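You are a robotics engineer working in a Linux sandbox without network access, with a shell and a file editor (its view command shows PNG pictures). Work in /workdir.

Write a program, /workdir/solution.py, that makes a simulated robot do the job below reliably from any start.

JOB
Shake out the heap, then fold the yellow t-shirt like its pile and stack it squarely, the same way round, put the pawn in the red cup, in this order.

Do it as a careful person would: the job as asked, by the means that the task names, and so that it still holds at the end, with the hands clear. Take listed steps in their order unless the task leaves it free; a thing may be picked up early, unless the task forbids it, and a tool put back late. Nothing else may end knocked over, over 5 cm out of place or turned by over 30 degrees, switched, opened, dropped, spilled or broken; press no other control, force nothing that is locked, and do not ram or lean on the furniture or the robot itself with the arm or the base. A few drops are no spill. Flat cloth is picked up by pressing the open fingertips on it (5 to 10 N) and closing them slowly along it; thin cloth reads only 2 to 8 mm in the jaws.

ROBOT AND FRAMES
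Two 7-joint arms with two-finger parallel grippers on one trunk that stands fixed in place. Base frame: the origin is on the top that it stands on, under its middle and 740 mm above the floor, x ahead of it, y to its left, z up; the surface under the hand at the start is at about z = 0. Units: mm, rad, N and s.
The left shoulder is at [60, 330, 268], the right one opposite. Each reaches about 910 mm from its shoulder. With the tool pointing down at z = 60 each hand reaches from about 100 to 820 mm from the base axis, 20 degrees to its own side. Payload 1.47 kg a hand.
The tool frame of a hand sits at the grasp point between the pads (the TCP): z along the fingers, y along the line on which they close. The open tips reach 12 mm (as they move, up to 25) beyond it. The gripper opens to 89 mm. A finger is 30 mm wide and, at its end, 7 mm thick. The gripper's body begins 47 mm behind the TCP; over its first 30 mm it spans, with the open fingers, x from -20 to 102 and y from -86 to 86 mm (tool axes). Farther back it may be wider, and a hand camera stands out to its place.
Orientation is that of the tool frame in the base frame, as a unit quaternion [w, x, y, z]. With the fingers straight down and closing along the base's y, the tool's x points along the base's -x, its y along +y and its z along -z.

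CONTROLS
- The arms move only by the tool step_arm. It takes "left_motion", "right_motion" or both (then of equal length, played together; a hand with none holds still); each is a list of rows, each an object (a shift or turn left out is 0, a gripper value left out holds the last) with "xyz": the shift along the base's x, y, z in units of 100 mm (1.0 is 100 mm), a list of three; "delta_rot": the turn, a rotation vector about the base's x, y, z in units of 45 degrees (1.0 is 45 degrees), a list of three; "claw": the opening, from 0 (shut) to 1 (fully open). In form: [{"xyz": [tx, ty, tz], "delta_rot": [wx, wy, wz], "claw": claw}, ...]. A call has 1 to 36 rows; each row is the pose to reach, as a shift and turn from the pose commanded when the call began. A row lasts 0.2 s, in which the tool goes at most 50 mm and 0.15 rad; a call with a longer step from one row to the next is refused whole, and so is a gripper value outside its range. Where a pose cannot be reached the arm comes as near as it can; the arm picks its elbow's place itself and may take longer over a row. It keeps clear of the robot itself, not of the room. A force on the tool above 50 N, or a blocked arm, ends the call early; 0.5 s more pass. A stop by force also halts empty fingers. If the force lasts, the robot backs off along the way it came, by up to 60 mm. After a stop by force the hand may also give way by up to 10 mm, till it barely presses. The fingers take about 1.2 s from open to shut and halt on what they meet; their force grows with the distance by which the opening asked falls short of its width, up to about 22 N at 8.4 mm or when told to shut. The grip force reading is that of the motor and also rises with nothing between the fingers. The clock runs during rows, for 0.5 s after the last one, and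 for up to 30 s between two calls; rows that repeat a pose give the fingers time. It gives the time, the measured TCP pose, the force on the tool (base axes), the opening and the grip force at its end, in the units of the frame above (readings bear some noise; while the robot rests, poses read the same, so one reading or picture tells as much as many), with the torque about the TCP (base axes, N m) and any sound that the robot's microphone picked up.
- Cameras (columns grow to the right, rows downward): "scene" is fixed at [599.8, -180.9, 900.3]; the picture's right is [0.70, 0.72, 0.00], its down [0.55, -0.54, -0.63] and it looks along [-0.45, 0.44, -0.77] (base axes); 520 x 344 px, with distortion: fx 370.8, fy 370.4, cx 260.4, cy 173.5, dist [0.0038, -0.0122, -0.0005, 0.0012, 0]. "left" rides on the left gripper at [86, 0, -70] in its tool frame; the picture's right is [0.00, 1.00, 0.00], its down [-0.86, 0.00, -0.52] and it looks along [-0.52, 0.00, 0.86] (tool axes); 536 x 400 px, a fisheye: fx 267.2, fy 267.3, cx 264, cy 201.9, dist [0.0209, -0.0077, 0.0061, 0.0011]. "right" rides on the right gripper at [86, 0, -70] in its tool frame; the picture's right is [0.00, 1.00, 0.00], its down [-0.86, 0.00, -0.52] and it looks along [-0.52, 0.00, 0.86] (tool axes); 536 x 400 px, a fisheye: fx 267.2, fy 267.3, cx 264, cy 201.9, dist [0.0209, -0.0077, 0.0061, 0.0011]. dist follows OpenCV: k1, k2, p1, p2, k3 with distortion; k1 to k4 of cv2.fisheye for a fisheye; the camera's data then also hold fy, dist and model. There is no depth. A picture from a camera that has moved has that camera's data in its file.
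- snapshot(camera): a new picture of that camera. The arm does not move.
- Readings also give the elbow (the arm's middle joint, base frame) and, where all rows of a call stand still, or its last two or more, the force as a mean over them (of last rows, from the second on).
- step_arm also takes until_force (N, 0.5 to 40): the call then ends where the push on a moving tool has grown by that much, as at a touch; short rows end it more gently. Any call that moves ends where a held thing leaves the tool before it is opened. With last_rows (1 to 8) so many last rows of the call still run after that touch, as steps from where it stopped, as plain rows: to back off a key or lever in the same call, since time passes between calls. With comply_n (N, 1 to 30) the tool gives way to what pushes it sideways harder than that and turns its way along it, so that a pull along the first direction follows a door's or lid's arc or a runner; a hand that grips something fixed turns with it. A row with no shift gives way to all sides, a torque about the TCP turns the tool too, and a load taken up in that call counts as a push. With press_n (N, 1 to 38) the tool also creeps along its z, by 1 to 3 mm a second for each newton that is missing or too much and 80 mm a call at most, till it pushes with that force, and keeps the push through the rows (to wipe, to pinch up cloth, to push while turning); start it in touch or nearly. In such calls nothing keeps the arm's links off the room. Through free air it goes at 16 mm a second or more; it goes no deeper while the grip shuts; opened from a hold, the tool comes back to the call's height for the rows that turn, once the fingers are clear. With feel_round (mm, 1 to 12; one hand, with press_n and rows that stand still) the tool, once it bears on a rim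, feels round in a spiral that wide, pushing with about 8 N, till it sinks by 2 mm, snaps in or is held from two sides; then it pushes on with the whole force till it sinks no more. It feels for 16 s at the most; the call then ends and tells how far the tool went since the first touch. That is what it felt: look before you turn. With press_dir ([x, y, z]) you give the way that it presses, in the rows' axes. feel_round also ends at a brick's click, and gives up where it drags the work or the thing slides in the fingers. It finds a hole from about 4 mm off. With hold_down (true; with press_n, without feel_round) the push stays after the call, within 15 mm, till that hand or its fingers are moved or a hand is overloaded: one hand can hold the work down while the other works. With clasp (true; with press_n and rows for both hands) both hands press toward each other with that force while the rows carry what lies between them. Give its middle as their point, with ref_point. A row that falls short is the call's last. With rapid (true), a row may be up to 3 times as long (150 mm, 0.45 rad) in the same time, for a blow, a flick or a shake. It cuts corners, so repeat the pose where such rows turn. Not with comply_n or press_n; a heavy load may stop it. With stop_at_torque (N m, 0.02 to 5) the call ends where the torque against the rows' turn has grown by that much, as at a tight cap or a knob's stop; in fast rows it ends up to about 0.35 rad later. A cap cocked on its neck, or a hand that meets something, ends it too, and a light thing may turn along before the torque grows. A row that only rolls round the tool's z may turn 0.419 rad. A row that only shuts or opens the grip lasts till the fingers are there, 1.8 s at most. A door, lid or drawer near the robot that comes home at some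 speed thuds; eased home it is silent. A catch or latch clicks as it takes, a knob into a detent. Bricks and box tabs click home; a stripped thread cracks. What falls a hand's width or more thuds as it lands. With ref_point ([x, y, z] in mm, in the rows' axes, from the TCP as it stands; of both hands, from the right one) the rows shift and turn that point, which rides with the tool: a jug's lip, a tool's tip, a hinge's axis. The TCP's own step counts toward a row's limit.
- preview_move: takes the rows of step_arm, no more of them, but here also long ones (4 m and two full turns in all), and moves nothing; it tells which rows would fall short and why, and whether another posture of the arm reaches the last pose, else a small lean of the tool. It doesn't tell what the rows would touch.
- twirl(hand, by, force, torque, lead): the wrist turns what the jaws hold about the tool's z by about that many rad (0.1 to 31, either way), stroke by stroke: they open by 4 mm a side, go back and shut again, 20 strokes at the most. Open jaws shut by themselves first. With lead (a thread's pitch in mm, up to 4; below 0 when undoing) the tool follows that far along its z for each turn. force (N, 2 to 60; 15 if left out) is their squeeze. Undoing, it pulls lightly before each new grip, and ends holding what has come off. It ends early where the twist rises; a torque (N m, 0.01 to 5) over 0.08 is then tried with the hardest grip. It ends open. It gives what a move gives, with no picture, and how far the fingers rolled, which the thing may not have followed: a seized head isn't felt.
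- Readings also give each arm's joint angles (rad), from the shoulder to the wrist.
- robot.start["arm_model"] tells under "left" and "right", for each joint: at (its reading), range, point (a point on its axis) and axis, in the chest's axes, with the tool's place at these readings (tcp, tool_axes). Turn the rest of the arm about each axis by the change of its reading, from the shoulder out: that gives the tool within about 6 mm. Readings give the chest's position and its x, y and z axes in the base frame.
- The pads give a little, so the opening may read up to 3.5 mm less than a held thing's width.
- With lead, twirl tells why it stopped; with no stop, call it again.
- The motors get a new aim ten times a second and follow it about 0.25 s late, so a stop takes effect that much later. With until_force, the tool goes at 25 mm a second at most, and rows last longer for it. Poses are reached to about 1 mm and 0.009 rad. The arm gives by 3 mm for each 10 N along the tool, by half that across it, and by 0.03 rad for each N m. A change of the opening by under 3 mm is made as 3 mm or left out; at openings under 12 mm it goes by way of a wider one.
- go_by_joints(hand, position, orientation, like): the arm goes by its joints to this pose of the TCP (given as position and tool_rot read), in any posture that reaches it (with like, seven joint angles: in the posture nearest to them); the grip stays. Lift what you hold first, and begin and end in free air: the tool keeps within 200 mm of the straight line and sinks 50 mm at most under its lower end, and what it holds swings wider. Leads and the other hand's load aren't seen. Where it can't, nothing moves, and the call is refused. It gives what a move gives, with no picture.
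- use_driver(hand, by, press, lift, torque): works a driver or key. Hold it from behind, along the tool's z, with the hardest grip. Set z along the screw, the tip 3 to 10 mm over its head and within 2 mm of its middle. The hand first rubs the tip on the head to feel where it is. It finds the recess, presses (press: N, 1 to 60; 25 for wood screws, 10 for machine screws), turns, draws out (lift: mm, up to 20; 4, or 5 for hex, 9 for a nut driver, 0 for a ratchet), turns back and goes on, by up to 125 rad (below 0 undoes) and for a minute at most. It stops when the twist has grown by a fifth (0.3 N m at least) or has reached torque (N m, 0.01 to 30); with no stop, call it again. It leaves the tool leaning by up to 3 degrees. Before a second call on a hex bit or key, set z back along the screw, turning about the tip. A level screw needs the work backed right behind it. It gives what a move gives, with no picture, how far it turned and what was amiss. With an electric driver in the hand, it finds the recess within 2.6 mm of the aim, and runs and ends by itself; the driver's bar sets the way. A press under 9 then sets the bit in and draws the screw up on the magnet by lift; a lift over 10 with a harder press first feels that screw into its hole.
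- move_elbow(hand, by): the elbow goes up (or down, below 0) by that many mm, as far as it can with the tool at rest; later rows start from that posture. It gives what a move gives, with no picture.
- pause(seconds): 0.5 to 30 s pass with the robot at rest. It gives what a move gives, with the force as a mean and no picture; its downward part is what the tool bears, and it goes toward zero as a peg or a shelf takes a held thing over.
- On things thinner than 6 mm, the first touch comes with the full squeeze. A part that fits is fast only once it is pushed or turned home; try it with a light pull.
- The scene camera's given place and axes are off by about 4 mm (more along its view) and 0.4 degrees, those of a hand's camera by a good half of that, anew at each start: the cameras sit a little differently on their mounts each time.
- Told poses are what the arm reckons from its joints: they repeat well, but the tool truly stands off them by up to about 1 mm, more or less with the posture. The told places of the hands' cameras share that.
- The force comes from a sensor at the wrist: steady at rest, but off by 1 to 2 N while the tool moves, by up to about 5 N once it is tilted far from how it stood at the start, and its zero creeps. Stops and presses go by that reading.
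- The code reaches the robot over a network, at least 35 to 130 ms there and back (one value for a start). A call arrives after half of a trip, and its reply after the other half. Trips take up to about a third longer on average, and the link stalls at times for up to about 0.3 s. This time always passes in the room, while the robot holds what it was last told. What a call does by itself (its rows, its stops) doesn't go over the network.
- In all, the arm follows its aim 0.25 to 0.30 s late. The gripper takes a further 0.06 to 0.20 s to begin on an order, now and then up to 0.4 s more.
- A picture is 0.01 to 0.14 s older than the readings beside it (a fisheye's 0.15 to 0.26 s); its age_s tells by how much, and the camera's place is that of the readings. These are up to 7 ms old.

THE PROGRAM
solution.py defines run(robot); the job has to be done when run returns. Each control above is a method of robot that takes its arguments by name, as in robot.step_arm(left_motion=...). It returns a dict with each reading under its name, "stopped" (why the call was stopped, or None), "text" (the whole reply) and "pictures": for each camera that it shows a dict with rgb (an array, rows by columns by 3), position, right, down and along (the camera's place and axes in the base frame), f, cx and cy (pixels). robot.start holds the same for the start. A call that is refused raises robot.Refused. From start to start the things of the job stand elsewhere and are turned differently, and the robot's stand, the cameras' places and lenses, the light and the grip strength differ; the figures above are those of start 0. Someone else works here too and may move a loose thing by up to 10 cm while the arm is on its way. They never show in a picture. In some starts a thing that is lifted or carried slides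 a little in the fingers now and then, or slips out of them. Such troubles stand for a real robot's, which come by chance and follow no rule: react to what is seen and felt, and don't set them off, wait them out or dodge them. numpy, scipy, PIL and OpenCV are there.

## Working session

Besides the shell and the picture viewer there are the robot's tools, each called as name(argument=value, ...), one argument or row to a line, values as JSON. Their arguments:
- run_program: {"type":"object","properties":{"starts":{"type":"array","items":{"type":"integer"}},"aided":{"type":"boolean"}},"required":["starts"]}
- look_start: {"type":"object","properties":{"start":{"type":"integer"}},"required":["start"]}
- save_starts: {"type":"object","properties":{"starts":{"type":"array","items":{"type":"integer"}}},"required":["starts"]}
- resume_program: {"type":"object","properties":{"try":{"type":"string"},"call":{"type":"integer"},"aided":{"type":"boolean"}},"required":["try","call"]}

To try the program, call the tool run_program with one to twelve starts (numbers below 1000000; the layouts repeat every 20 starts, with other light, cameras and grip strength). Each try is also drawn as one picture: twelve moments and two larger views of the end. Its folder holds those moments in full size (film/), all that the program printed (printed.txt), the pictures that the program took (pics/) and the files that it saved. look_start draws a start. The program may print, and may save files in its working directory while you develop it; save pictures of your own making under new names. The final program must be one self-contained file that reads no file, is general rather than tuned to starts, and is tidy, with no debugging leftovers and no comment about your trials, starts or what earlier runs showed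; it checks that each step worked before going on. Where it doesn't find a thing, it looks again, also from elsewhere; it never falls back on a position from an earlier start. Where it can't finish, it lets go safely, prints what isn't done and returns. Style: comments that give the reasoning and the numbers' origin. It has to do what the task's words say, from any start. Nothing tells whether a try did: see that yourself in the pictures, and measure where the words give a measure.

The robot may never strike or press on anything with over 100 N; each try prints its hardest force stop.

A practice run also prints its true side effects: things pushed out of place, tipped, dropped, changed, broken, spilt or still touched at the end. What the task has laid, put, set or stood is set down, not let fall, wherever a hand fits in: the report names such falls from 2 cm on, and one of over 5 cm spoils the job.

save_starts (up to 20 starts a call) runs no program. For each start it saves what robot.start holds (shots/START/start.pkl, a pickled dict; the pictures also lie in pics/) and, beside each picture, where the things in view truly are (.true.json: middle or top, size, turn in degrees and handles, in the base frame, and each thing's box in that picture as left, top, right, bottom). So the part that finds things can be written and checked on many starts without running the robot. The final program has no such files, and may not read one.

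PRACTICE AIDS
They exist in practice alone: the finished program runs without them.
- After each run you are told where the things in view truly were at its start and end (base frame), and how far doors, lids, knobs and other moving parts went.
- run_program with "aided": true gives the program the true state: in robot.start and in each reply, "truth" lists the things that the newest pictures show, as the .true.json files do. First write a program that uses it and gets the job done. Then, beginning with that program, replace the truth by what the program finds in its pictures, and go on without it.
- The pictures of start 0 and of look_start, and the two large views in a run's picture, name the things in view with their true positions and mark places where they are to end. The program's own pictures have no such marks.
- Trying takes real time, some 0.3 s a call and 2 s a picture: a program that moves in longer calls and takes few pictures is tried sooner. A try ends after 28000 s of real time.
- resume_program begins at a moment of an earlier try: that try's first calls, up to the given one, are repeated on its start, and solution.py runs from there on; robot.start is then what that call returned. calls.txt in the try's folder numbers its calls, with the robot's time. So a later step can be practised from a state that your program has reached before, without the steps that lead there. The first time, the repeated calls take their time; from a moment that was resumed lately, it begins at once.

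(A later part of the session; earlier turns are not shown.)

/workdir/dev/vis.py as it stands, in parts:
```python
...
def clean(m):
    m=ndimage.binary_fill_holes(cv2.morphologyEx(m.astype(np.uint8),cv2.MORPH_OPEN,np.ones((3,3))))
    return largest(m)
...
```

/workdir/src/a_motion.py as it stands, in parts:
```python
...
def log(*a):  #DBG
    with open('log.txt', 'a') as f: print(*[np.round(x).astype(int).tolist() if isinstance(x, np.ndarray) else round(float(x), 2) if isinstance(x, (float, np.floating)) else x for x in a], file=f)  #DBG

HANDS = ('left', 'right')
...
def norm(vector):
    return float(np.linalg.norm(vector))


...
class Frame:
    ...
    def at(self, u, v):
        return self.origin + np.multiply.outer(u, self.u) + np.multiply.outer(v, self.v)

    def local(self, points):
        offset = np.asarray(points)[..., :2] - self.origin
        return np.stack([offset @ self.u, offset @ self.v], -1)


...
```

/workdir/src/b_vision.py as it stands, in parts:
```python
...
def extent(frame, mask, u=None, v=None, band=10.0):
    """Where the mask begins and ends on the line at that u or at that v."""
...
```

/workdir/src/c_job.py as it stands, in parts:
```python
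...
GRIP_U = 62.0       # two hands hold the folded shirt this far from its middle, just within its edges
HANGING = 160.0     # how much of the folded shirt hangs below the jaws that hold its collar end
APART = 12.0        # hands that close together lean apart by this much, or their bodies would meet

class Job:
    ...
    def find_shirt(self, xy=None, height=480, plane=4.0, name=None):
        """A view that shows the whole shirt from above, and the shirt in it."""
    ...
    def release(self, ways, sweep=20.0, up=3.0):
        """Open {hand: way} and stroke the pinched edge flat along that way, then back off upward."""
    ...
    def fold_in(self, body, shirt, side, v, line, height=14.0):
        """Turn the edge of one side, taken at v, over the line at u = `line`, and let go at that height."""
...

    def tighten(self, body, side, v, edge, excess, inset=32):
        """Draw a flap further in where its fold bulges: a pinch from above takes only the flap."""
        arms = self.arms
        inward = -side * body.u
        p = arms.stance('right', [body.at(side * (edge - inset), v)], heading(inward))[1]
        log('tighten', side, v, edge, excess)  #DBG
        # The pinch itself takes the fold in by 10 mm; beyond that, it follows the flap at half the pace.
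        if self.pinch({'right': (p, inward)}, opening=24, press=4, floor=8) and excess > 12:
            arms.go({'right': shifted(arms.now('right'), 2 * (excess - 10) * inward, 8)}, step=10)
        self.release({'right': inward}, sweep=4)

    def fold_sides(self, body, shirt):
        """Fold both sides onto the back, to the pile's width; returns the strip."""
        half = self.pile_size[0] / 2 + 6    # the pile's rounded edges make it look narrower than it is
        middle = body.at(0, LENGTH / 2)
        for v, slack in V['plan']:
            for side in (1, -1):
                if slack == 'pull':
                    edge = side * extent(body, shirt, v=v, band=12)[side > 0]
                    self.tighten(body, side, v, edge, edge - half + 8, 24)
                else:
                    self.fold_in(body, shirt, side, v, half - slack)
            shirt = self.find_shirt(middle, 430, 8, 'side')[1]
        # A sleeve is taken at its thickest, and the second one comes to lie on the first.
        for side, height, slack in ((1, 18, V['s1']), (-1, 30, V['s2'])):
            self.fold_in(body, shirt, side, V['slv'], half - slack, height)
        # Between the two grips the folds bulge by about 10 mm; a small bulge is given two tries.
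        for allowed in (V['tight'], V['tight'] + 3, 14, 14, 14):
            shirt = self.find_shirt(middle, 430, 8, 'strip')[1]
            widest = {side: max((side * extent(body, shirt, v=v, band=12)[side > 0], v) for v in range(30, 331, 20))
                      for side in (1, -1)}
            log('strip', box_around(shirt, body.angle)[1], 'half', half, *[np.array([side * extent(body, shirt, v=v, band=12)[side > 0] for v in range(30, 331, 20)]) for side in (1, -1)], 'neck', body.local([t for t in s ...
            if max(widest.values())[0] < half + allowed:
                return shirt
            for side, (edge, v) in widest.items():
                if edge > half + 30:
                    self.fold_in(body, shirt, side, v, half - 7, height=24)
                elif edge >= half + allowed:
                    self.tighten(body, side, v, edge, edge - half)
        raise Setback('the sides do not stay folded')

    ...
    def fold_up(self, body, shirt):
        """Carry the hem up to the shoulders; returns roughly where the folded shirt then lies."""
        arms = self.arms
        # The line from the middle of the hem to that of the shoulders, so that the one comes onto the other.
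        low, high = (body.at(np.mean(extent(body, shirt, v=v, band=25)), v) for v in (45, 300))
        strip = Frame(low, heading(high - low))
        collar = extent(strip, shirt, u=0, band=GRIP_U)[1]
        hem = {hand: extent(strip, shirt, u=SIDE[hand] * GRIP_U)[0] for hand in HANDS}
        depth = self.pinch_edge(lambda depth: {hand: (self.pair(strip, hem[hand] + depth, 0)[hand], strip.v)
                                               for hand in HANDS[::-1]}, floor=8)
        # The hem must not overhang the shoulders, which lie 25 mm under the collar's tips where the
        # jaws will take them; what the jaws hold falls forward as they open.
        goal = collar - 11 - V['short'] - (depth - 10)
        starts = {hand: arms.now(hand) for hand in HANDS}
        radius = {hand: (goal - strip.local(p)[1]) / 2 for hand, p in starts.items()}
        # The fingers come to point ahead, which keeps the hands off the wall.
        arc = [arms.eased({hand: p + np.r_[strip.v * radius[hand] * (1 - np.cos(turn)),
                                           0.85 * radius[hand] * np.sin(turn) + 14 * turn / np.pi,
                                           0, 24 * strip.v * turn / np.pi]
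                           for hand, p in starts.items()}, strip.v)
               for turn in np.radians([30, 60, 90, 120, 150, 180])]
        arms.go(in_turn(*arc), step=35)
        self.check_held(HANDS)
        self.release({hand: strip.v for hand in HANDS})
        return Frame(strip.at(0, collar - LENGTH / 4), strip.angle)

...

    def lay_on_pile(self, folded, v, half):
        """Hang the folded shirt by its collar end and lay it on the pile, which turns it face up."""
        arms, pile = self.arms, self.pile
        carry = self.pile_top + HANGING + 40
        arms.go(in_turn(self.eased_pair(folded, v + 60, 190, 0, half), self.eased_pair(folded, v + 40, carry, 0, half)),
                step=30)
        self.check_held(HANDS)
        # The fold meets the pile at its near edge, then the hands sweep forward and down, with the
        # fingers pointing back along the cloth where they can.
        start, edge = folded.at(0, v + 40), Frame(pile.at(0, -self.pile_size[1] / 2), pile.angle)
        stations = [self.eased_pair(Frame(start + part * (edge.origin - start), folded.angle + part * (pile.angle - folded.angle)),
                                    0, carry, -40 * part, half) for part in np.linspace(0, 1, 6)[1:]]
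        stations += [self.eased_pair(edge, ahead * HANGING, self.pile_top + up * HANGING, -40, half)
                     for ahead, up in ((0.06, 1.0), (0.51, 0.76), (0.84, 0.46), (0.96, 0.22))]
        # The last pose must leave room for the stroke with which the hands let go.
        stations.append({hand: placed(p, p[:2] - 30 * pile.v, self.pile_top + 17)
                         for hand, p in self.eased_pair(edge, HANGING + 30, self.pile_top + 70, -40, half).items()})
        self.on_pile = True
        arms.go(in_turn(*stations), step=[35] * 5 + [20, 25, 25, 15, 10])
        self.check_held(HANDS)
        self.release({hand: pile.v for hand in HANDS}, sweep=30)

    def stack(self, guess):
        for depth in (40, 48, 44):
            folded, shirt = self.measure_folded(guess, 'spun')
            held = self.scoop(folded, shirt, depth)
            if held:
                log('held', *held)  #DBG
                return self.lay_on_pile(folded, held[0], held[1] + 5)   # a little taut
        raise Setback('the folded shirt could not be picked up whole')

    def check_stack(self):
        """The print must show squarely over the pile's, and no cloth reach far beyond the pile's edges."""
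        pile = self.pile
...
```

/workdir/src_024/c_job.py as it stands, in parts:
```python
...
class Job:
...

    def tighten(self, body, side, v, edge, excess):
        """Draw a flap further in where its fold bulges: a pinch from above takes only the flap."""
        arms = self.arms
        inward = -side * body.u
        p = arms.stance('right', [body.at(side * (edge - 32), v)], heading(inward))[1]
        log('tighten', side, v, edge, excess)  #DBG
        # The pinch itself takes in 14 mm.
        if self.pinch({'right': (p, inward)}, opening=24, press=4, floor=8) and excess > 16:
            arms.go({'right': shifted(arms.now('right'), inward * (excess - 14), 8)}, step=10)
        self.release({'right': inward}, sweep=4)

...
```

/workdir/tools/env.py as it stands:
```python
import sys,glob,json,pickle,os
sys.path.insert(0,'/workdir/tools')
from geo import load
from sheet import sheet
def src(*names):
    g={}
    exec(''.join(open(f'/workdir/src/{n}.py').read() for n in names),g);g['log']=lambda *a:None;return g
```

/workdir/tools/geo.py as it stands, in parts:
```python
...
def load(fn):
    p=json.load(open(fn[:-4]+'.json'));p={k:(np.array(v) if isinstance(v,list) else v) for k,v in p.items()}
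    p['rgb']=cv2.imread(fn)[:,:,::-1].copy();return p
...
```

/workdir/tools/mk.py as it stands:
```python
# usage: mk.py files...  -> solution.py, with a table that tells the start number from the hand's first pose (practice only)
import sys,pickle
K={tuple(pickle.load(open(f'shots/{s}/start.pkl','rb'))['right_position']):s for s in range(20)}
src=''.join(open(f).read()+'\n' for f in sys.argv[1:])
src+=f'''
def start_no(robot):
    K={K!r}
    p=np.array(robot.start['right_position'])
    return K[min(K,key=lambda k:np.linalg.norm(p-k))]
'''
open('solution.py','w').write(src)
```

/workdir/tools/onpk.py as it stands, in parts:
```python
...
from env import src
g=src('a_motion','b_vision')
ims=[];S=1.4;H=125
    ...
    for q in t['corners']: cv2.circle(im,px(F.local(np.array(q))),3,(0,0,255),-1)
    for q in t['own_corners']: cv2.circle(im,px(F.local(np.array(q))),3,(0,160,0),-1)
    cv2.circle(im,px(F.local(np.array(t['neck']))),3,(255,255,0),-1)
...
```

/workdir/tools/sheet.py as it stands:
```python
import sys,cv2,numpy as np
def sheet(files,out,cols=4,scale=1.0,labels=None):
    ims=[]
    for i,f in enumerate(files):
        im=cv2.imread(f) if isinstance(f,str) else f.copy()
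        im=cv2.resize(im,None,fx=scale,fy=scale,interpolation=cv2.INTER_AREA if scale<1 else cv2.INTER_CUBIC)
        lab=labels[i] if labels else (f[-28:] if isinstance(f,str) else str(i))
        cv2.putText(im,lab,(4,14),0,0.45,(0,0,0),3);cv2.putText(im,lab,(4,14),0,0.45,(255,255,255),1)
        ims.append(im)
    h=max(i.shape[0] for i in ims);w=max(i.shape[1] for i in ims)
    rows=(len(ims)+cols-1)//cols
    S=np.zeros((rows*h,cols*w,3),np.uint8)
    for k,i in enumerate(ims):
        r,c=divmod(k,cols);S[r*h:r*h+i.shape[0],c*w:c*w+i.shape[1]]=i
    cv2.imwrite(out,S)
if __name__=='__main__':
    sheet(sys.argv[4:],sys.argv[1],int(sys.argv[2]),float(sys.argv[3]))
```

View /tmp/z.png

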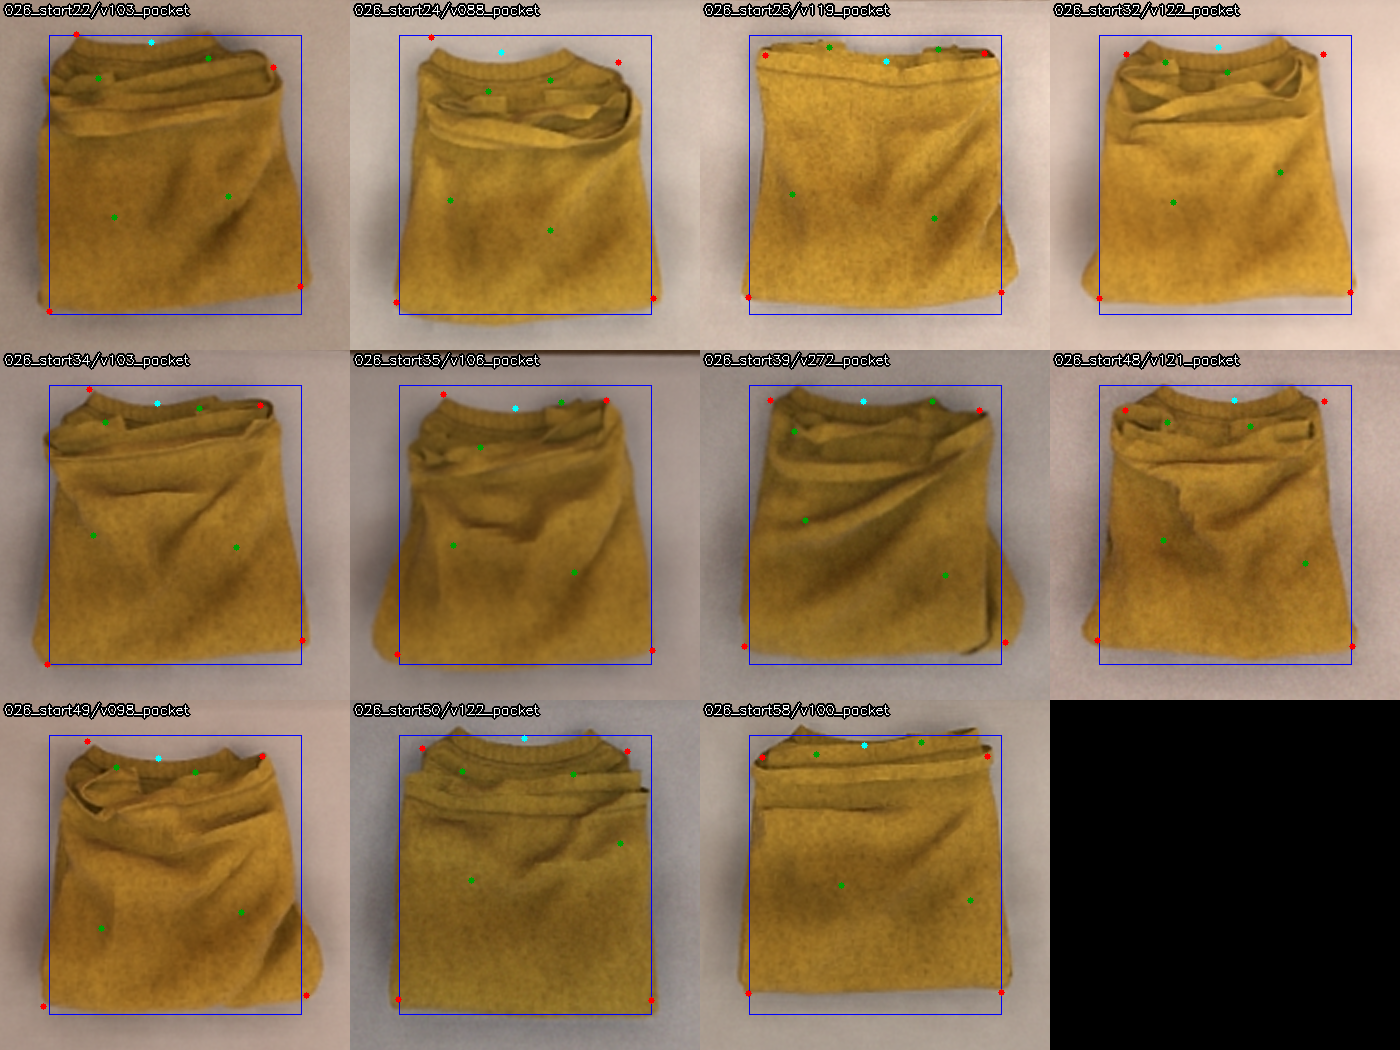

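```bash
cd /workdir; for d in runs/026_start{50,58,22,32,48,35} runs/028_start{15,19,3}; do echo $d; grep -E "^(packet|strip|tighten|fold_in)" $d/log.txt | head -16 | sed 's/half [0-9.]* //; s/, /,/g; s/neck.*//' | cut -c1-170 | sed 's/^/   /'; done
```

```text
runs/026_start50
   fold_in 1 55 edge 141.88
   fold_in -1 55 edge 142.37
   fold_in 1 275 edge 178.05
   fold_in -1 275 edge 163.89
   strip [184,393] [92,92,88,86,82,83,83,83,83,83,83,82,82,76,74,74] [85,84,86,92,94,94,93,95,95,97,97,94,90,88,86,82] 
   tighten -1 210 96.59 8.62
   strip [181,393] [92,90,88,84,82,83,83,83,83,83,83,82,82,78,74,75] [87,86,86,90,90,92,89,89,87,83,81,80,80,80,78,76] 
   packet [540,-264] 0.0 [190,206] 0.88
   packet [500,-190] 45.0 [183,207] 0.9
runs/026_start58
   fold_in 1 55 edge 144.84
   fold_in -1 55 edge 147.37
   fold_in 1 275 edge 161.55
   fold_in -1 275 edge 158.58
   strip [198,386] [85,87,91,93,94,94,94,92,92,91,91,89,89,88,86,86] [92,93,95,97,101,102,102,102,100,97,93,91,89,84,82,82] 
   tighten -1 130 102.3 13.09
   strip [189,387] [85,87,91,93,94,94,94,92,92,91,91,89,89,88,86,86] [90,91,91,91,91,92,90,90,93,93,91,91,89,84,84,82] 
   packet [555,-166] 0.94 [196,191] 0.87
   packet [526,-155] 46.85 [192,191] 0.88
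runs/026_start22
   fold_in 1 55 edge 146.34
   fold_in -1 55 edge 143.68
   fold_in 1 275 edge 168.11
   fold_in -1 275 edge 163.9
   strip [198,375] [86,86,90,94,96,100,100,100,100,98,98,96,94,92,90,86] [92,92,92,96,96,96,96,94,92,90,88,86,82,82,80,76] 
   tighten 1 150 100.24 11.68
   tighten -1 150 95.76 7.2
   strip [185,373] [84,84,86,86,86,84,84,86,90,94,94,94,92,92,90,86] [94,92,92,94,94,92,90,90,90,90,86,86,84,82,80,76] 
   packet [537,-178] 1.33 [194,199] 0.86
   packet [517,-159] 54.16 [192,195] 0.87
runs/026_start32
   fold_in 1 55 edge 139.69
   fold_in -1 55 edge 140.36
   fold_in 1 275 edge 172.1
   fold_in -1 275 edge 165.88
   strip [188,380] [88,90,94,96,98,98,96,94,92,90,88,86,84,80,76,74] [74,76,78,82,84,86,86,88,88,88,84,82,80,76,74,72] 
   tighten 1 130 97.8 9.63
   strip [176,380] [84,84,84,84,84,82,84,86,86,86,86,84,84,80,78,78] [74,76,78,82,86,86,86,88,88,88,86,82,80,76,74,72] 
   packet [540,-164] 1.25 [194,189] 0.81
   packet [506,-155] 48.58 [192,189] 0.81
runs/026_start48
   fold_in 1 55 edge 143.51
   fold_in -1 55 edge 140.5
   fold_in 1 275 edge 167.49
   fold_in -1 275 edge 154.51
   strip [187,382] [88,88,90,92,94,94,93,93,91,89,87,87,85,83,79,75] [80,82,84,86,86,91,91,91,89,87,83,81,77,75,73,73] 
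   tighten 1 130 93.5 5.33
   strip [182,382] [84,84,84,84,84,85,89,89,87,87,87,85,85,83,81,79] [80,82,84,86,88,91,91,91,89,87,83,81,77,75,73,71] 
   packet [544,-205] 1.3 [196,196] 0.78
   packet [510,-155] 50.36 [191,195] 0.8
runs/026_start35
   fold_in 1 55 edge 144.13
   fold_in -1 55 edge 146.1
   fold_in 1 275 edge 167.88
   fold_in -1 275 edge 162.34
   strip [194,376] [80,84,90,94,95,95,95,95,91,89,86,84,82,80,78,77] [92,94,96,96,97,97,93,91,89,88,86,84,82,82,81,79] 
   tighten 1 110 95.46 7.34
   tighten -1 130 96.66 8.54
   strip [182,383] [68,70,72,78,81,89,89,89,87,87,86,84,84,82,80,79] [96,94,94,94,93,91,89,87,87,86,84,84,82,82,81,79] 
   packet [546,-151] -0.0 [200,194] 0.81
   packet [507,-155] 51.77 [194,191] 0.82
runs/028_start15
   fold_in 1 50 edge 145.38
   fold_in -1 50 edge 143.22
   tighten 1 145 99.22 19.25
   tighten -1 145 107.36 27.4
   fold_in 1 275 edge 144.26
   fold_in -1 275 edge 149.8
   strip [193,372] [88,89,91,92,90,89,89,89,86,86,85,81,78,76,83,85] [88,87,86,84,80,75,75,100,102,98,95,91,90,80,77,71] 
   tighten -1 190 102.13 14.17
   strip [181,372] [88,89,91,92,92,89,89,87,86,86,85,81,78,78,83,85] [88,87,85,84,78,73,71,82,82,83,83,82,82,74,73,67] 
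   packet [535,-157] -0.0 [200,192] 0.84
   packet [513,-157] 51.84 [195,196] 0.84
runs/028_start19
   fold_in 1 100 edge 143.45
   fold_in -1 100 edge 144.7
   fold_in 1 25 edge 96.66
   fold_in -1 25 edge 75.39
   fold_in 1 265 edge 155.52
   fold_in -1 265 edge 160.11
   strip [180,380] [101,101,86,87,87,89,90,90,90,89,87,84,84,83,81,75] [78,78,78,79,79,80,80,81,85,85,86,86,84,81,79,73] 
   packet [547,-293] 2.44 [185,198] 0.85
   packet [500,-214] 42.27 [186,199] 0.83
runs/028_start3
   fold_in 1 100 edge 143.44
   fold_in -1 100 edge 142.73
   fold_in 1 25 edge 106.39
   fold_in -1 25 edge 73.73
   fold_in 1 265 edge 146.61
   fold_in -1 265 edge 149.59
   strip [192,387] [106,107,89,88,88,90,91,91,91,90,88,86,82,81,77,75] [74,75,77,77,78,82,92,97,99,97,96,94,92,81,81,79] 
   tighten 1 50 106.53 16.92
   strip [189,382] [92,92,83,86,88,90,91,91,91,91,90,88,84,83,79,77] [72,73,75,75,76,80,91,95,95,95,94,92,90,79,79,77] 
   packet [596,-179] 4.4 [196,202] 0.81
   packet [565,-160] 46.59 [194,201] 0.82
```

```bash
cd /workdir; cat > tools/onst.py <<'EOF'
# onst.py out cols files... : orthographic view of the strip, collar up
import sys,cv2,numpy as np;sys.path.insert(0,'/workdir/tools')
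from sheet import sheet
from geo import load
from env import src
g=src('a_motion','b_vision')
ims=[];S=1.1
for f in sys.argv[3:]:
    p=load(f);t=p.get('truth')
    o=np.array(t['own_corners'])[:,:2];n=np.array(t['neck'][:2]);k=np.argsort(-np.linalg.norm(o-n,axis=1));h=o[k[:2]].mean(0)
    F=g['Frame']((h+n)/2,g['heading'](n-h))
    u,v=np.meshgrid(-np.arange(-120,120,1/S),-np.arange(-210,210,1/S))
    pts=np.dstack([F.at(u,v),np.full(u.shape,8.)])
    im=cv2.remap(cv2.imread(f),g['project'](p,pts).astype(np.float32),None,cv2.INTER_CUBIC)
    px=lambda q:tuple(((np.array([120,210])-np.array(q))*S).astype(int).tolist())
    cv2.rectangle(im,px((90,190)),px((-90,-190)),(255,0,0),1)
    for q in t['own_corners']: cv2.circle(im,px(F.local(np.array(q))),3,(0,160,0),-1)
    ims.append(im)
sheet(ims,sys.argv[1],int(sys.argv[2]),1,[f.replace('runs/','')[:-4] for f in sys.argv[3:]])
EOF
python3 tools/onst.py /tmp/z.png 6 $(for s in 50 58 22 32 48 35; do ls runs/026_start$s/v*strip.png | head -1; done) $(for s in 50 58 22 32 48 35; do ls runs/026_start$s/v*strip.png | tail -1; done)
```

```text
(no output)
```

View /tmp/z.png

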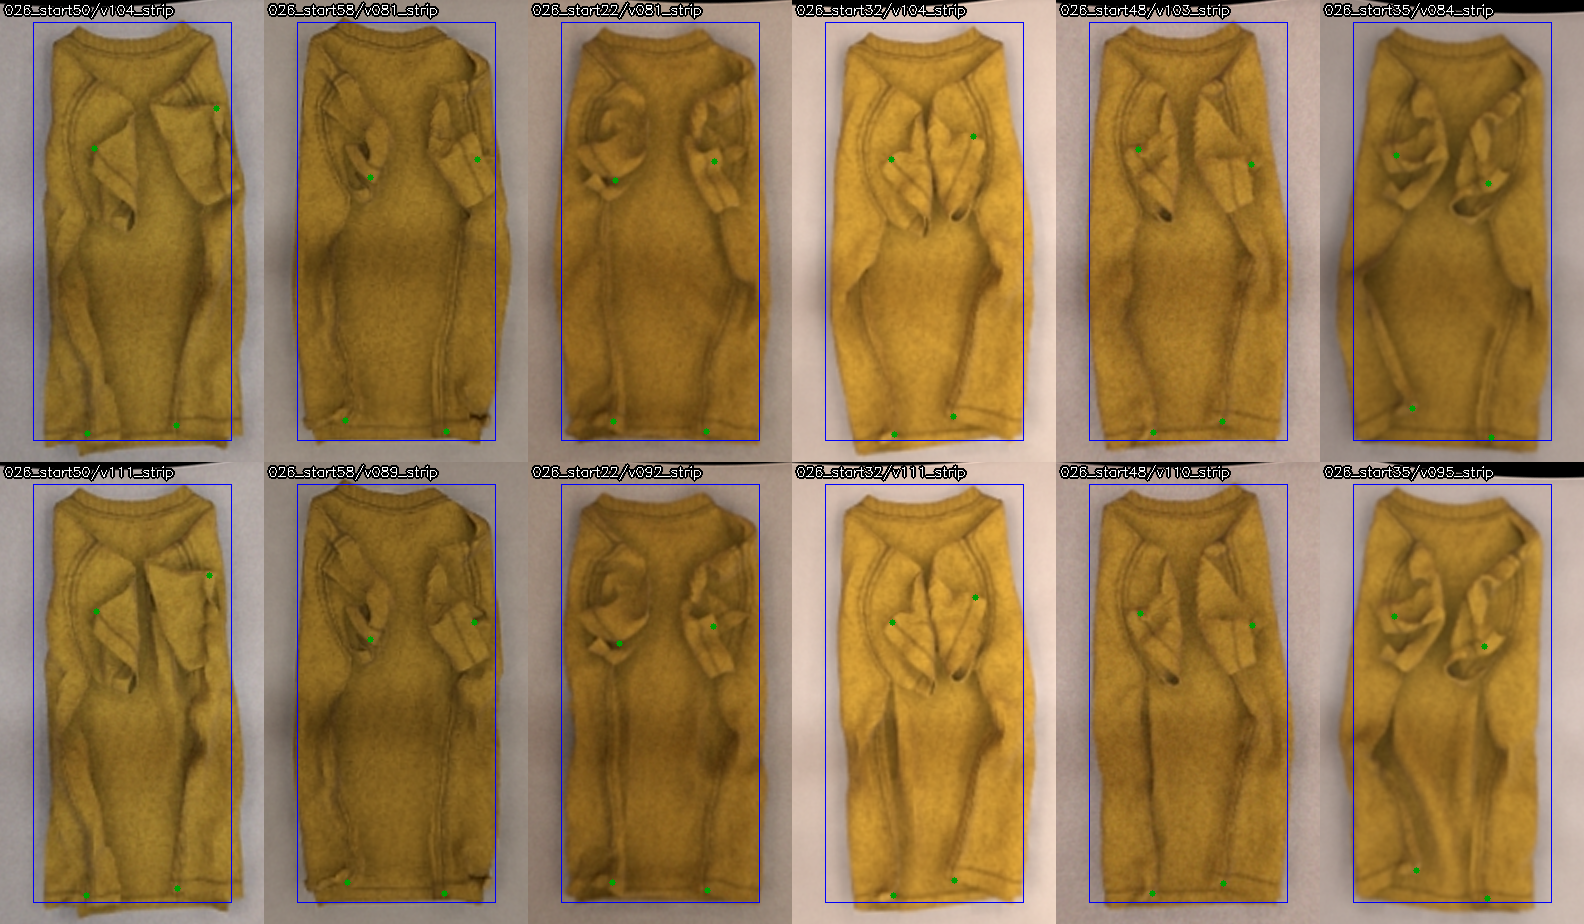

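```bash
cd /workdir; mkdir -p src_028; cp src/*.py src_028/; python3 - <<'EOF'
import re
p='src/c_job.py';s=open(p).read()
def rep(a,b,n=1):
    global s
    assert s.count(a)==n,(a,s.count(a));s=s.replace(a,b)
rep('''    def tighten(self, body, side, v, edge, excess, inset=32):''','''    def tighten(self, body, side, v, edge, excess):''')
rep('''body.at(side * (edge - inset), v)''','''body.at(side * (edge - 32), v)''')
rep('''        for v, slack in V['plan']:
            for side in (1, -1):
                if slack == 'pull':
                    edge = side * extent(body, shirt, v=v, band=12)[side > 0]
                    self.tighten(body, side, v, edge, edge - half + 8, 24)
                else:
                    self.fold_in(body, shirt, side, v, half - slack)
            shirt = self.find_shirt(middle, 430, 8, 'side')[1]
''','''        # The lower part goes first, which keeps the hem's corners clean.
        for side in (1, -1):
            self.fold_in(body, shirt, side, 55, half - 3)
        shirt = self.find_shirt(middle, 430, 8, 'side')[1]
''')
rep('''((1, 18, V['s1']), (-1, 30, V['s2'])):
            self.fold_in(body, shirt, side, V['slv'], half - slack, height)
        # Between the two grips the folds bulge by about 10 mm; a small bulge is given two tries.
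        for allowed in (V['tight'], V['tight'] + 3, 14, 14, 14):
''','''((1, 18, 5), (-1, 30, 1)):
            self.fold_in(body, shirt, side, 275, half - slack, height)
        # Between the two grips the folds bulge by about 10 mm; pulling at so little only pleats the back.
        allowed = 14
        for _ in range(4):
''')
rep('''HANGING = 160.0     # how much of the folded shirt hangs below the jaws that hold its collar end
''','')
rep('''    def lay_on_pile(self, folded, v, half):
        """Hang the folded shirt by its collar end and lay it on the pile, which turns it face up."""
        arms, pile = self.arms, self.pile
        carry = self.pile_top + HANGING + 40
''','''    def lay_on_pile(self, folded, v, half, hanging):
        """Hang the folded shirt by its collar end and lay it on the pile, which turns it face up.

        The jaws hold it at v and `half` to either side, with a length of `hanging` below them.
        """
        arms, pile = self.arms, self.pile
        carry = self.pile_top + hanging + 50
''')
rep('''ahead * HANGING, self.pile_top + up * HANGING''','''ahead * hanging, self.pile_top + up * hanging''')
rep('''edge, HANGING + 30,''','''edge, hanging + 30,''')
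rep('''        for depth in (40, 48, 44):
''','''        for depth in V['depth'] + np.array([0, 8, 4]):
''')
rep('''                log('held', *held)  #DBG
                return self.lay_on_pile(folded, held[0], held[1] + 5)   # a little taut
''','''                log('held', *held)  #DBG
                v, half = held
                fold = extent(folded, shirt, u=0, band=GRIP_U)[1]
                log('hanging', fold - v)  #DBG
                return self.lay_on_pile(folded, v, half + 5, fold - v)   # 5 mm wider pulls it taut
''')
rep('''        self.release({hand: strip.v for hand in HANDS})
''','''        self.release({hand: strip.v for hand in HANDS}, sweep=V['sweep'], up=V['up'])
''')
open(p,'w').write(s)
EOF
cat > src/v3.py <<'EOF'
V=dict(limit=200,redo=0,sweep=20,up=3)
A=dict(short=36,depth=44);B=dict(short=44,depth=52);C=dict(short=42,depth=42,sweep=30,up=-10);D=dict(short=48,depth=46,sweep=30,up=-10)
VARIANTS={0:A,2:A,5:A,4:B,7:B,11:B,14:C,12:C,16:C,15:D,17:D,3:D}
EOF
python3 tools/mk.py src/a_motion.py src/b_vision.py src/v3.py src/c_job.py; python3 -c "import ast;ast.parse(open('solution.py').read())"; grep -h -B3 "snap.*packet" runs/026_start{22,25,58}/log.txt | cut -c1-200
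```

```text
[100] t=190.0 r=971 swing L[576, 111, 295, -44, 27, -6] F[2, 0, -1] o=88.3 q=[0.6, -0.1, -0.2, 2.1, -0.2, 0.7, -0.2]  
[101] t=191.5 r=973 swing L[570, 334, 471, 0, 30, 0] F[2, 0, -1] o=88.3 q=[-0.0, -0.3, -0.0, 1.8, 0.0, 1.1, -0.0]  
[102] t=193.4 r=975 swing R[481, -174, 257, 0, 14, 0] F[1, 0, 0] o=88.8 q=[0.4, -0.3, 0.0, 2.3, -0.1, 0.9, 0.5]  
[103] snap right packet {'own_corners': [[618, -207, 13], [605, -128, 19], [505, -138, 22], [519, -220, 12]], 'neck': [630, -166, 2], 'top_z': 40, 'lies_open': 0.28}
--
[116] t=209.1 r=1054 swing L[582, 99, 295, -44, 27, -6] F[-1, 0, -1] o=88.9 q=[0.8, -0.1, -0.3, 2.0, -0.2, 0.7, -0.2]  
[117] t=211.5 r=1058 swing L[570, 335, 470, 0, 30, 0] F[-1, 0, 0] o=88.9 q=[-0.0, -0.3, 0.0, 1.8, 0.0, 1.1, -0.0]  
[118] t=213.4 r=1061 swing R[494, -199, 258, 0, 14, 0] F[0, 0, 0] o=88.9 q=[0.3, -0.3, 0.0, 2.2, -0.1, 0.9, 0.4]  
[119] snap right packet {'own_corners': [[642, -241, 6], [643, -163, 5], [538, -137, 16], [521, -238, 19]], 'neck': [633, -204, 2], 'top_z': 43, 'lies_open': 0.27}
--
[97] t=181.6 r=933 swing L[583, 117, 295, -45, 27, -6] F[0, 0, 0] o=88.9 q=[0.7, -0.1, -0.2, 2.1, -0.2, 0.7, -0.3]  
[98] t=183.9 r=936 swing L[570, 335, 469, 0, 30, 0] F[-1, 0, 0] o=88.9 q=[-0.0, -0.3, 0.0, 1.8, 0.0, 1.1, -0.0]  
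[99] t=186.0 r=939 swing R[494, -163, 258, 0, 14, 0] F[0, 0, 0] o=88.9 q=[0.4, -0.2, 0.0, 2.2, -0.1, 0.9, 0.5]  
[100] snap right packet {'own_corners': [[639, -197, 9], [629, -122, 7], [536, -142, 34], [527, -234, 11]], 'neck': [636, -156, 2], 'top_z': 40, 'lies_open': 0.27}
```

run_program(
  starts=[0,2,5,4,7,11,14,12,16,15,17,3],
  aided=true,
)

```text
start 0: the program ran to its end; ended at 321 s after 164 calls; force stops 0; side effects: none; picture: runs/029_start0/film.png
truly, at the start (base frame, mm): yellow t-shirt middle [369.0, 13.0, 35.0], its own corners (two of the hem, then the upper outer ends) [[468.0, 31.0, 2.0], [381.0, 50.0, 2.0], [291.0, 76.0, 6.0], [407.0, -79.0, 1.0]], the middle of its top edge [273.0, -24.0, 8.0], 22% lying open; pawn middle [217.0, 608.0, 23.0], turned -74.0 degrees; red cup middle [342.0, 625.0, 29.0], turned -106.0 degrees; folded yellow t-shirt middle [399.0, 292.0, 30.0], turned -66.0 degrees; folded yellow t-shirt middle [396.0, 287.0, 10.0], turned -69.0 degrees
truly, at the end (base frame, mm): yellow t-shirt middle [391.0, 296.0, 56.0], its own corners (two of the hem, then the upper outer ends) [[462.0, 371.0, 60.0], [492.0, 262.0, 56.0], [422.0, 236.0, 56.0], [356.0, 316.0, 46.0]], the middle of its top edge [476.0, 321.0, 64.0], 26% lying open; pawn middle [341.0, 626.0, 27.0], turned -88.0 degrees; red cup middle [342.0, 625.0, 29.0], turned -106.0 degrees; folded green shorts middle [296.0, -337.0, 23.0], turned -89.0 degrees; reel holder middle [310.0, -500.0, 22.0], turned 0.0 degrees; black cord reel middle [402.0, -580.0, 21.0], turned -90.0 degrees; folded green shorts middle [283.0, -347.0, 7.0], turned -91.0 degrees; red cord reel middle [341.0, -580.0, 21.0], turned -90.0 degrees; folded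 yellow t-shirt middle [399.0, 292.0, 30.0], turned -66.0 degrees; orange cord reel middle [279.0, -580.0, 21.0], turned -90.0 degrees; green shorts middle [574.0, -591.0, 22.0], its own corners (two of the hem, then the upper outer ends) [[551.0, -647.0, 2.0], [557.0, -539.0, 1.0], [580.0, -544.0, 15.0], [602.0, -552.0, 1.0]], the middle of its top edge [559.0, -505.0, 24.0], 28% lying open; folded yellow t-shirt middle [396.0, 287.0, 10.0], turned -69.0 degrees; white cord reel middle [217.0, -580.0, 21.0], turned -90.0 degrees

start 2: the program ran to its end; ended at 286 s after 148 calls; force stops 0; side effects: none; picture: runs/029_start2/film.png
truly, at the start (base frame, mm): yellow t-shirt middle [321.0, -243.0, 35.0], its own corners (two of the hem, then the upper outer ends) [[222.0, -261.0, 2.0], [309.0, -280.0, 2.0], [399.0, -306.0, 6.0], [283.0, -151.0, 1.0]], the middle of its top edge [417.0, -206.0, 8.0], 23% lying open; pawn middle [201.0, 314.0, 23.0], turned -117.0 degrees; red cup middle [409.0, 218.0, 29.0], turned -91.0 degrees; folded yellow t-shirt middle [230.0, 102.0, 30.0], turned -100.0 degrees; folded yellow t-shirt middle [222.0, 96.0, 10.0], turned -103.0 degrees
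truly, at the end (base frame, mm): yellow t-shirt middle [224.0, 103.0, 56.0], its own corners (two of the hem, then the upper outer ends) [[317.0, 98.0, 57.0], [280.0, 56.0, 57.0], [220.0, 60.0, 50.0], [208.0, 133.0, 45.0]], the middle of its top edge [310.0, 68.0, 48.0], 27% lying open; pawn middle [406.0, 220.0, 27.0], turned 168.0 degrees; red cup middle [409.0, 218.0, 29.0], turned -91.0 degrees; folded yellow t-shirt middle [230.0, 102.0, 30.0], turned -100.0 degrees; folded yellow t-shirt middle [222.0, 96.0, 10.0], turned -103.0 degrees
Not done: the yellow t-shirt is not neatly stacked on its pile (the shirt lies askew on the pile).

start 5: the program ran to its end; ended at 306 s after 162 calls; force stops 0; side effects: none; picture: runs/029_start5/film.png
truly, at the start (base frame, mm): yellow t-shirt middle [319.0, -237.0, 35.0], its own corners (two of the hem, then the upper outer ends) [[418.0, -219.0, 2.0], [331.0, -200.0, 2.0], [241.0, -174.0, 6.0], [357.0, -329.0, 1.0]], the middle of its top edge [223.0, -274.0, 8.0], 22% lying open; pawn middle [157.0, 268.0, 23.0], turned -67.0 degrees; red cup middle [321.0, 273.0, 29.0], turned -110.0 degrees; folded yellow t-shirt middle [274.0, 69.0, 30.0], turned -75.0 degrees; folded yellow t-shirt middle [270.0, 64.0, 10.0], turned -78.0 degrees
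truly, at the end (base frame, mm): yellow t-shirt middle [261.0, 65.0, 56.0], its own corners (two of the hem, then the upper outer ends) [[324.0, 109.0, 57.0], [361.0, 61.0, 59.0], [268.0, 33.0, 54.0], [230.0, 119.0, 51.0]], the middle of its top edge [354.0, 78.0, 57.0], 26% lying open; pawn middle [318.0, 284.0, 27.0], turned -105.0 degrees; red cup middle [322.0, 273.0, 29.0], turned -109.0 degrees; folded yellow t-shirt middle [274.0, 69.0, 30.0], turned -75.0 degrees; folded yellow t-shirt middle [270.0, 64.0, 10.0], turned -78.0 degrees

start 4: the program ran to its end; ended at 377 s after 190 calls; force stops 1, the hardest at 50 N; side effects: none; picture: runs/029_start4/film.png
truly, at the start (base frame, mm): yellow t-shirt middle [371.0, -193.0, 35.0], its own corners (two of the hem, then the upper outer ends) [[272.0, -211.0, 2.0], [359.0, -230.0, 2.0], [449.0, -256.0, 6.0], [333.0, -101.0, 1.0]], the middle of its top edge [467.0, -156.0, 8.0], 23% lying open; pawn middle [201.0, 392.0, 23.0], turned -56.0 degrees; red cup middle [322.0, 367.0, 29.0], turned -107.0 degrees; folded yellow t-shirt middle [428.0, 140.0, 30.0], turned -105.0 degrees; folded yellow t-shirt middle [418.0, 134.0, 10.0], turned -108.0 degrees
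truly, at the end (base frame, mm): yellow t-shirt middle [515.0, -171.0, 5.0], its own corners (two of the hem, then the upper outer ends) [[318.0, -27.0, 11.0], [317.0, -298.0, 5.0], [602.0, -322.0, 1.0], [590.0, -17.0, 6.0]], the middle of its top edge [689.0, -179.0, 2.0], 93% lying open; pawn middle [322.0, 371.0, 27.0], turned -115.0 degrees; red cup middle [322.0, 367.0, 29.0], turned -107.0 degrees; folded yellow t-shirt middle [428.0, 140.0, 30.0], turned -105.0 degrees; folded yellow t-shirt middle [418.0, 134.0, 10.0], turned -108.0 degrees
Not done: the yellow t-shirt is not neatly stacked on its pile (time).

start 7: the program ran to its end; ended at 400 s after 197 calls; force stops 0; side effects: none; picture: runs/029_start7/film.png
truly, at the start (base frame, mm): yellow t-shirt middle [319.0, -237.0, 35.0], its own corners (two of the hem, then the upper outer ends) [[418.0, -219.0, 2.0], [331.0, -200.0, 2.0], [241.0, -174.0, 6.0], [357.0, -329.0, 1.0]], the middle of its top edge [223.0, -274.0, 8.0], 22% lying open; pawn middle [175.0, 244.0, 23.0], turned -78.0 degrees; red cup middle [272.0, 350.0, 29.0], turned -122.0 degrees; folded yellow t-shirt middle [345.0, 107.0, 30.0], turned -78.0 degrees; folded yellow t-shirt middle [340.0, 103.0, 10.0], turned -80.0 degrees
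truly, at the end (base frame, mm): yellow t-shirt middle [473.0, -174.0, 5.0], its own corners (two of the hem, then the upper outer ends) [[569.0, -410.0, 8.0], [407.0, -205.0, 15.0], [570.0, 59.0, 12.0], [290.0, -286.0, 2.0]], the middle of its top edge [366.0, -61.0, 2.0], 72% lying open; pawn middle [271.0, 354.0, 27.0], turned -108.0 degrees; red cup middle [272.0, 350.0, 29.0], turned -122.0 degrees; folded yellow t-shirt middle [345.0, 107.0, 30.0], turned -78.0 degrees; folded yellow t-shirt middle [340.0, 103.0, 10.0], turned -80.0 degrees
Not done: the yellow t-shirt is not neatly stacked on its pile (time).

start 11: the program ran to its end; ended at 485 s after 255 calls; force stops 0; side effects: none; picture: runs/029_start11/film.png
truly, at the start (base frame, mm): yellow t-shirt middle [321.0, -243.0, 35.0], its own corners (two of the hem, then the upper outer ends) [[222.0, -261.0, 2.0], [309.0, -280.0, 2.0], [399.0, -306.0, 6.0], [283.0, -151.0, 1.0]], the middle of its top edge [417.0, -206.0, 8.0], 23% lying open; pawn middle [194.0, 232.0, 23.0], turned -128.0 degrees; red cup middle [344.0, 313.0, 29.0], turned -59.0 degrees; folded yellow t-shirt middle [316.0, 35.0, 30.0], turned -76.0 degrees; folded yellow t-shirt middle [312.0, 30.0, 10.0], turned -79.0 degrees
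truly, at the end (base frame, mm): yellow t-shirt middle [304.0, 40.0, 56.0], its own corners (two of the hem, then the upper outer ends) [[385.0, 88.0, 51.0], [386.0, -1.0, 55.0], [305.0, 40.0, 69.0], [307.0, 100.0, 50.0]], the middle of its top edge [405.0, 44.0, 55.0], 27% lying open; pawn middle [344.0, 309.0, 27.0], turned -144.0 degrees; red cup middle [344.0, 313.0, 29.0], turned -59.0 degrees; folded yellow t-shirt middle [316.0, 35.0, 30.0], turned -76.0 degrees; folded yellow t-shirt middle [312.0, 30.0, 10.0], turned -79.0 degrees
Not done: the yellow t-shirt is not neatly stacked on its pile (the shirt sticks out over the pile).

start 14: the program ran to its end; ended at 351 s after 188 calls; force stops 0; side effects: none; picture: runs/029_start14/film.png
truly, at the start (base frame, mm): yellow t-shirt middle [321.0, -243.0, 35.0], its own corners (two of the hem, then the upper outer ends) [[222.0, -261.0, 2.0], [309.0, -280.0, 2.0], [399.0, -306.0, 6.0], [283.0, -151.0, 1.0]], the middle of its top edge [417.0, -206.0, 8.0], 23% lying open; pawn middle [154.0, 262.0, 23.0], turned -61.0 degrees; red cup middle [336.0, 358.0, 29.0], turned -69.0 degrees; folded yellow t-shirt middle [321.0, 35.0, 30.0], turned -70.0 degrees; folded yellow t-shirt middle [317.0, 31.0, 10.0], turned -73.0 degrees
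truly, at the end (base frame, mm): yellow t-shirt middle [294.0, 43.0, 58.0], its own corners (two of the hem, then the upper outer ends) [[382.0, 87.0, 51.0], [223.0, 108.0, 9.0], [308.0, -20.0, 42.0], [286.0, 56.0, 60.0]], the middle of its top edge [404.0, 56.0, 46.0], 27% lying open; pawn middle [105.0, 175.0, 23.0], turned -63.0 degrees; red cup middle [336.0, 358.0, 29.0], turned -69.0 degrees; folded yellow t-shirt middle [321.0, 35.0, 30.0], turned -70.0 degrees; folded yellow t-shirt middle [317.0, 31.0, 10.0], turned -73.0 degrees
Not done: the yellow t-shirt is not neatly stacked on its pile (the shirt sticks out over the pile).
Not done: the pawn is not in the red cup (the arms cannot get there).

start 12: the program ran to its end; ended at 306 s after 162 calls; force stops 0; side effects: none; picture: runs/029_start12/film.png
truly, at the start (base frame, mm): yellow t-shirt middle [319.0, -237.0, 35.0], its own corners (two of the hem, then the upper outer ends) [[418.0, -219.0, 2.0], [331.0, -200.0, 2.0], [241.0, -174.0, 6.0], [357.0, -329.0, 1.0]], the middle of its top edge [223.0, -274.0, 8.0], 22% lying open; pawn middle [220.0, 234.0, 23.0], turned -55.0 degrees; red cup middle [367.0, 291.0, 29.0], turned -116.0 degrees; folded yellow t-shirt middle [254.0, 98.0, 30.0], turned -82.0 degrees; folded yellow t-shirt middle [249.0, 93.0, 10.0], turned -85.0 degrees
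truly, at the end (base frame, mm): yellow t-shirt middle [234.0, 95.0, 57.0], its own corners (two of the hem, then the upper outer ends) [[299.0, 116.0, 52.0], [324.0, 68.0, 54.0], [227.0, 50.0, 58.0], [207.0, 120.0, 51.0]], the middle of its top edge [336.0, 99.0, 55.0], 26% lying open; pawn middle [365.0, 290.0, 27.0], turned -89.0 degrees; red cup middle [367.0, 291.0, 29.0], turned -116.0 degrees; folded yellow t-shirt middle [254.0, 98.0, 30.0], turned -82.0 degrees; folded yellow t-shirt middle [249.0, 93.0, 10.0], turned -85.0 degrees

start 16: the program ran to its end; ended at 259 s after 133 calls; force stops 0; side effects: none; picture: runs/029_start16/film.png
truly, at the start (base frame, mm): yellow t-shirt middle [371.0, 7.0, 35.0], its own corners (two of the hem, then the upper outer ends) [[272.0, -11.0, 2.0], [359.0, -30.0, 2.0], [449.0, -56.0, 6.0], [333.0, 99.0, 1.0]], the middle of its top edge [467.0, 44.0, 8.0], 23% lying open; pawn middle [173.0, 604.0, 23.0], turned -95.0 degrees; red cup middle [342.0, 578.0, 29.0], turned -69.0 degrees; folded yellow t-shirt middle [396.0, 312.0, 30.0], turned -97.0 degrees
truly, at the end (base frame, mm): yellow t-shirt middle [570.0, -120.0, 13.0], its own corners (two of the hem, then the upper outer ends) [[501.0, -177.0, 7.0], [580.0, -197.0, 14.0], [596.0, -191.0, 10.0], [558.0, -101.0, 16.0]], the middle of its top edge [528.0, -220.0, 2.0], 30% lying open; pawn middle [342.0, 577.0, 27.0], turned -94.0 degrees; red cup middle [342.0, 578.0, 29.0], turned -69.0 degrees; folded yellow t-shirt middle [396.0, 312.0, 30.0], turned -97.0 degrees; folded yellow t-shirt middle [389.0, 305.0, 10.0], turned -100.0 degrees; folded green shorts middle [296.0, -337.0, 23.0], turned -89.0 degrees; reel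 holder middle [310.0, -500.0, 22.0], turned 0.0 degrees; black cord reel middle [402.0, -580.0, 21.0], turned -90.0 degrees; folded green shorts middle [283.0, -347.0, 7.0], turned -91.0 degrees; red cord reel middle [341.0, -580.0, 21.0], turned -90.0 degrees; orange cord reel middle [279.0, -580.0, 21.0], turned -90.0 degrees; green shorts middle [574.0, -591.0, 22.0], its own corners (two of the hem, then the upper outer ends) [[551.0, -647.0, 2.0], [557.0, -539.0, 1.0], [580.0, -544.0, 15.0], [602.0, -552.0, 1.0]], the middle of its top edge [559.0, -505.0, 24.0], 28% lying open; white cord reel middle [217.0, -580.0, 21.0], turned -90.0 degrees
Not done: the yellow t-shirt is not neatly stacked on its pile (the arms cannot get there).

start 15: the program ran to its end; ended at 258 s after 138 calls; force stops 0; side effects: none; picture: runs/029_start15/film.png
truly, at the start (base frame, mm): yellow t-shirt middle [321.0, -243.0, 35.0], its own corners (two of the hem, then the upper outer ends) [[222.0, -261.0, 2.0], [309.0, -280.0, 2.0], [399.0, -306.0, 6.0], [283.0, -151.0, 1.0]], the middle of its top edge [417.0, -206.0, 8.0], 23% lying open; pawn middle [294.0, 263.0, 23.0], turned -55.0 degrees; red cup middle [340.0, 356.0, 29.0], turned -99.0 degrees; folded yellow t-shirt middle [296.0, 102.0, 30.0], turned -87.0 degrees; folded yellow t-shirt middle [291.0, 95.0, 10.0], turned -90.0 degrees
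truly, at the end (base frame, mm): yellow t-shirt middle [281.0, 111.0, 61.0], its own corners (two of the hem, then the upper outer ends) [[379.0, 139.0, 51.0], [244.0, 82.0, 54.0], [261.0, 63.0, 42.0], [298.0, 139.0, 63.0]], the middle of its top edge [381.0, 76.0, 42.0], 24% lying open; pawn middle [342.0, 359.0, 27.0], turned -55.0 degrees; red cup middle [340.0, 356.0, 29.0], turned -99.0 degrees; folded yellow t-shirt middle [296.0, 102.0, 30.0], turned -87.0 degrees; folded yellow t-shirt middle [291.0, 95.0, 10.0], turned -90.0 degrees

start 17: the program ran to its end; ended at 310 s after 164 calls; force stops 0; side effects: none; picture: runs/029_start17/film.png
truly, at the start (base frame, mm): yellow t-shirt middle [319.0, -237.0, 35.0], its own corners (two of the hem, then the upper outer ends) [[418.0, -219.0, 2.0], [331.0, -200.0, 2.0], [241.0, -174.0, 6.0], [357.0, -329.0, 1.0]], the middle of its top edge [223.0, -274.0, 8.0], 22% lying open; pawn middle [184.0, 282.0, 23.0], turned -122.0 degrees; red cup middle [357.0, 314.0, 29.0], turned -74.0 degrees; folded yellow t-shirt middle [376.0, 67.0, 30.0], turned -63.0 degrees; folded yellow t-shirt middle [373.0, 60.0, 10.0], turned -66.0 degrees
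truly, at the end (base frame, mm): yellow t-shirt middle [359.0, 65.0, 58.0], its own corners (two of the hem, then the upper outer ends) [[438.0, 111.0, 61.0], [444.0, 41.0, 42.0], [355.0, 1.0, 57.0], [350.0, 106.0, 51.0]], the middle of its top edge [450.0, 98.0, 58.0], 26% lying open; pawn middle [360.0, 315.0, 27.0], turned -167.0 degrees; red cup middle [357.0, 314.0, 29.0], turned -74.0 degrees; folded yellow t-shirt middle [376.0, 67.0, 30.0], turned -63.0 degrees; folded yellow t-shirt middle [373.0, 60.0, 10.0], turned -66.0 degrees
Not done: the yellow t-shirt is not neatly stacked on its pile (the shirt sticks out over the pile).

start 3: the program ran to its end; ended at 320 s after 168 calls; force stops 0; side effects: none; picture: runs/029_start3/film.png
truly, at the start (base frame, mm): yellow t-shirt middle [369.0, -187.0, 35.0], its own corners (two of the hem, then the upper outer ends) [[468.0, -169.0, 2.0], [381.0, -150.0, 2.0], [291.0, -124.0, 6.0], [407.0, -279.0, 1.0]], the middle of its top edge [273.0, -224.0, 8.0], 22% lying open; pawn middle [210.0, 421.0, 23.0], turned -114.0 degrees; red cup middle [336.0, 450.0, 29.0], turned -84.0 degrees; folded yellow t-shirt middle [402.0, 108.0, 30.0], turned -81.0 degrees; folded yellow t-shirt middle [397.0, 104.0, 10.0], turned -84.0 degrees
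truly, at the end (base frame, mm): yellow t-shirt middle [393.0, 104.0, 54.0], its own corners (two of the hem, then the upper outer ends) [[477.0, 153.0, 50.0], [496.0, 85.0, 57.0], [385.0, 65.0, 46.0], [374.0, 130.0, 45.0]], the middle of its top edge [487.0, 118.0, 49.0], 28% lying open; pawn middle [327.0, 455.0, 27.0], turned -143.0 degrees; red cup middle [337.0, 450.0, 29.0], turned -82.0 degrees; folded green shorts middle [296.0, -537.0, 23.0], turned -89.0 degrees; folded green shorts middle [283.0, -547.0, 7.0], turned -91.0 degrees; folded yellow t-shirt middle [402.0, 108.0, 30.0], turned -81.0 degrees; folded yellow t-shirt middle [397.0, 104.0, 10.0], turned -84.0 degrees
```

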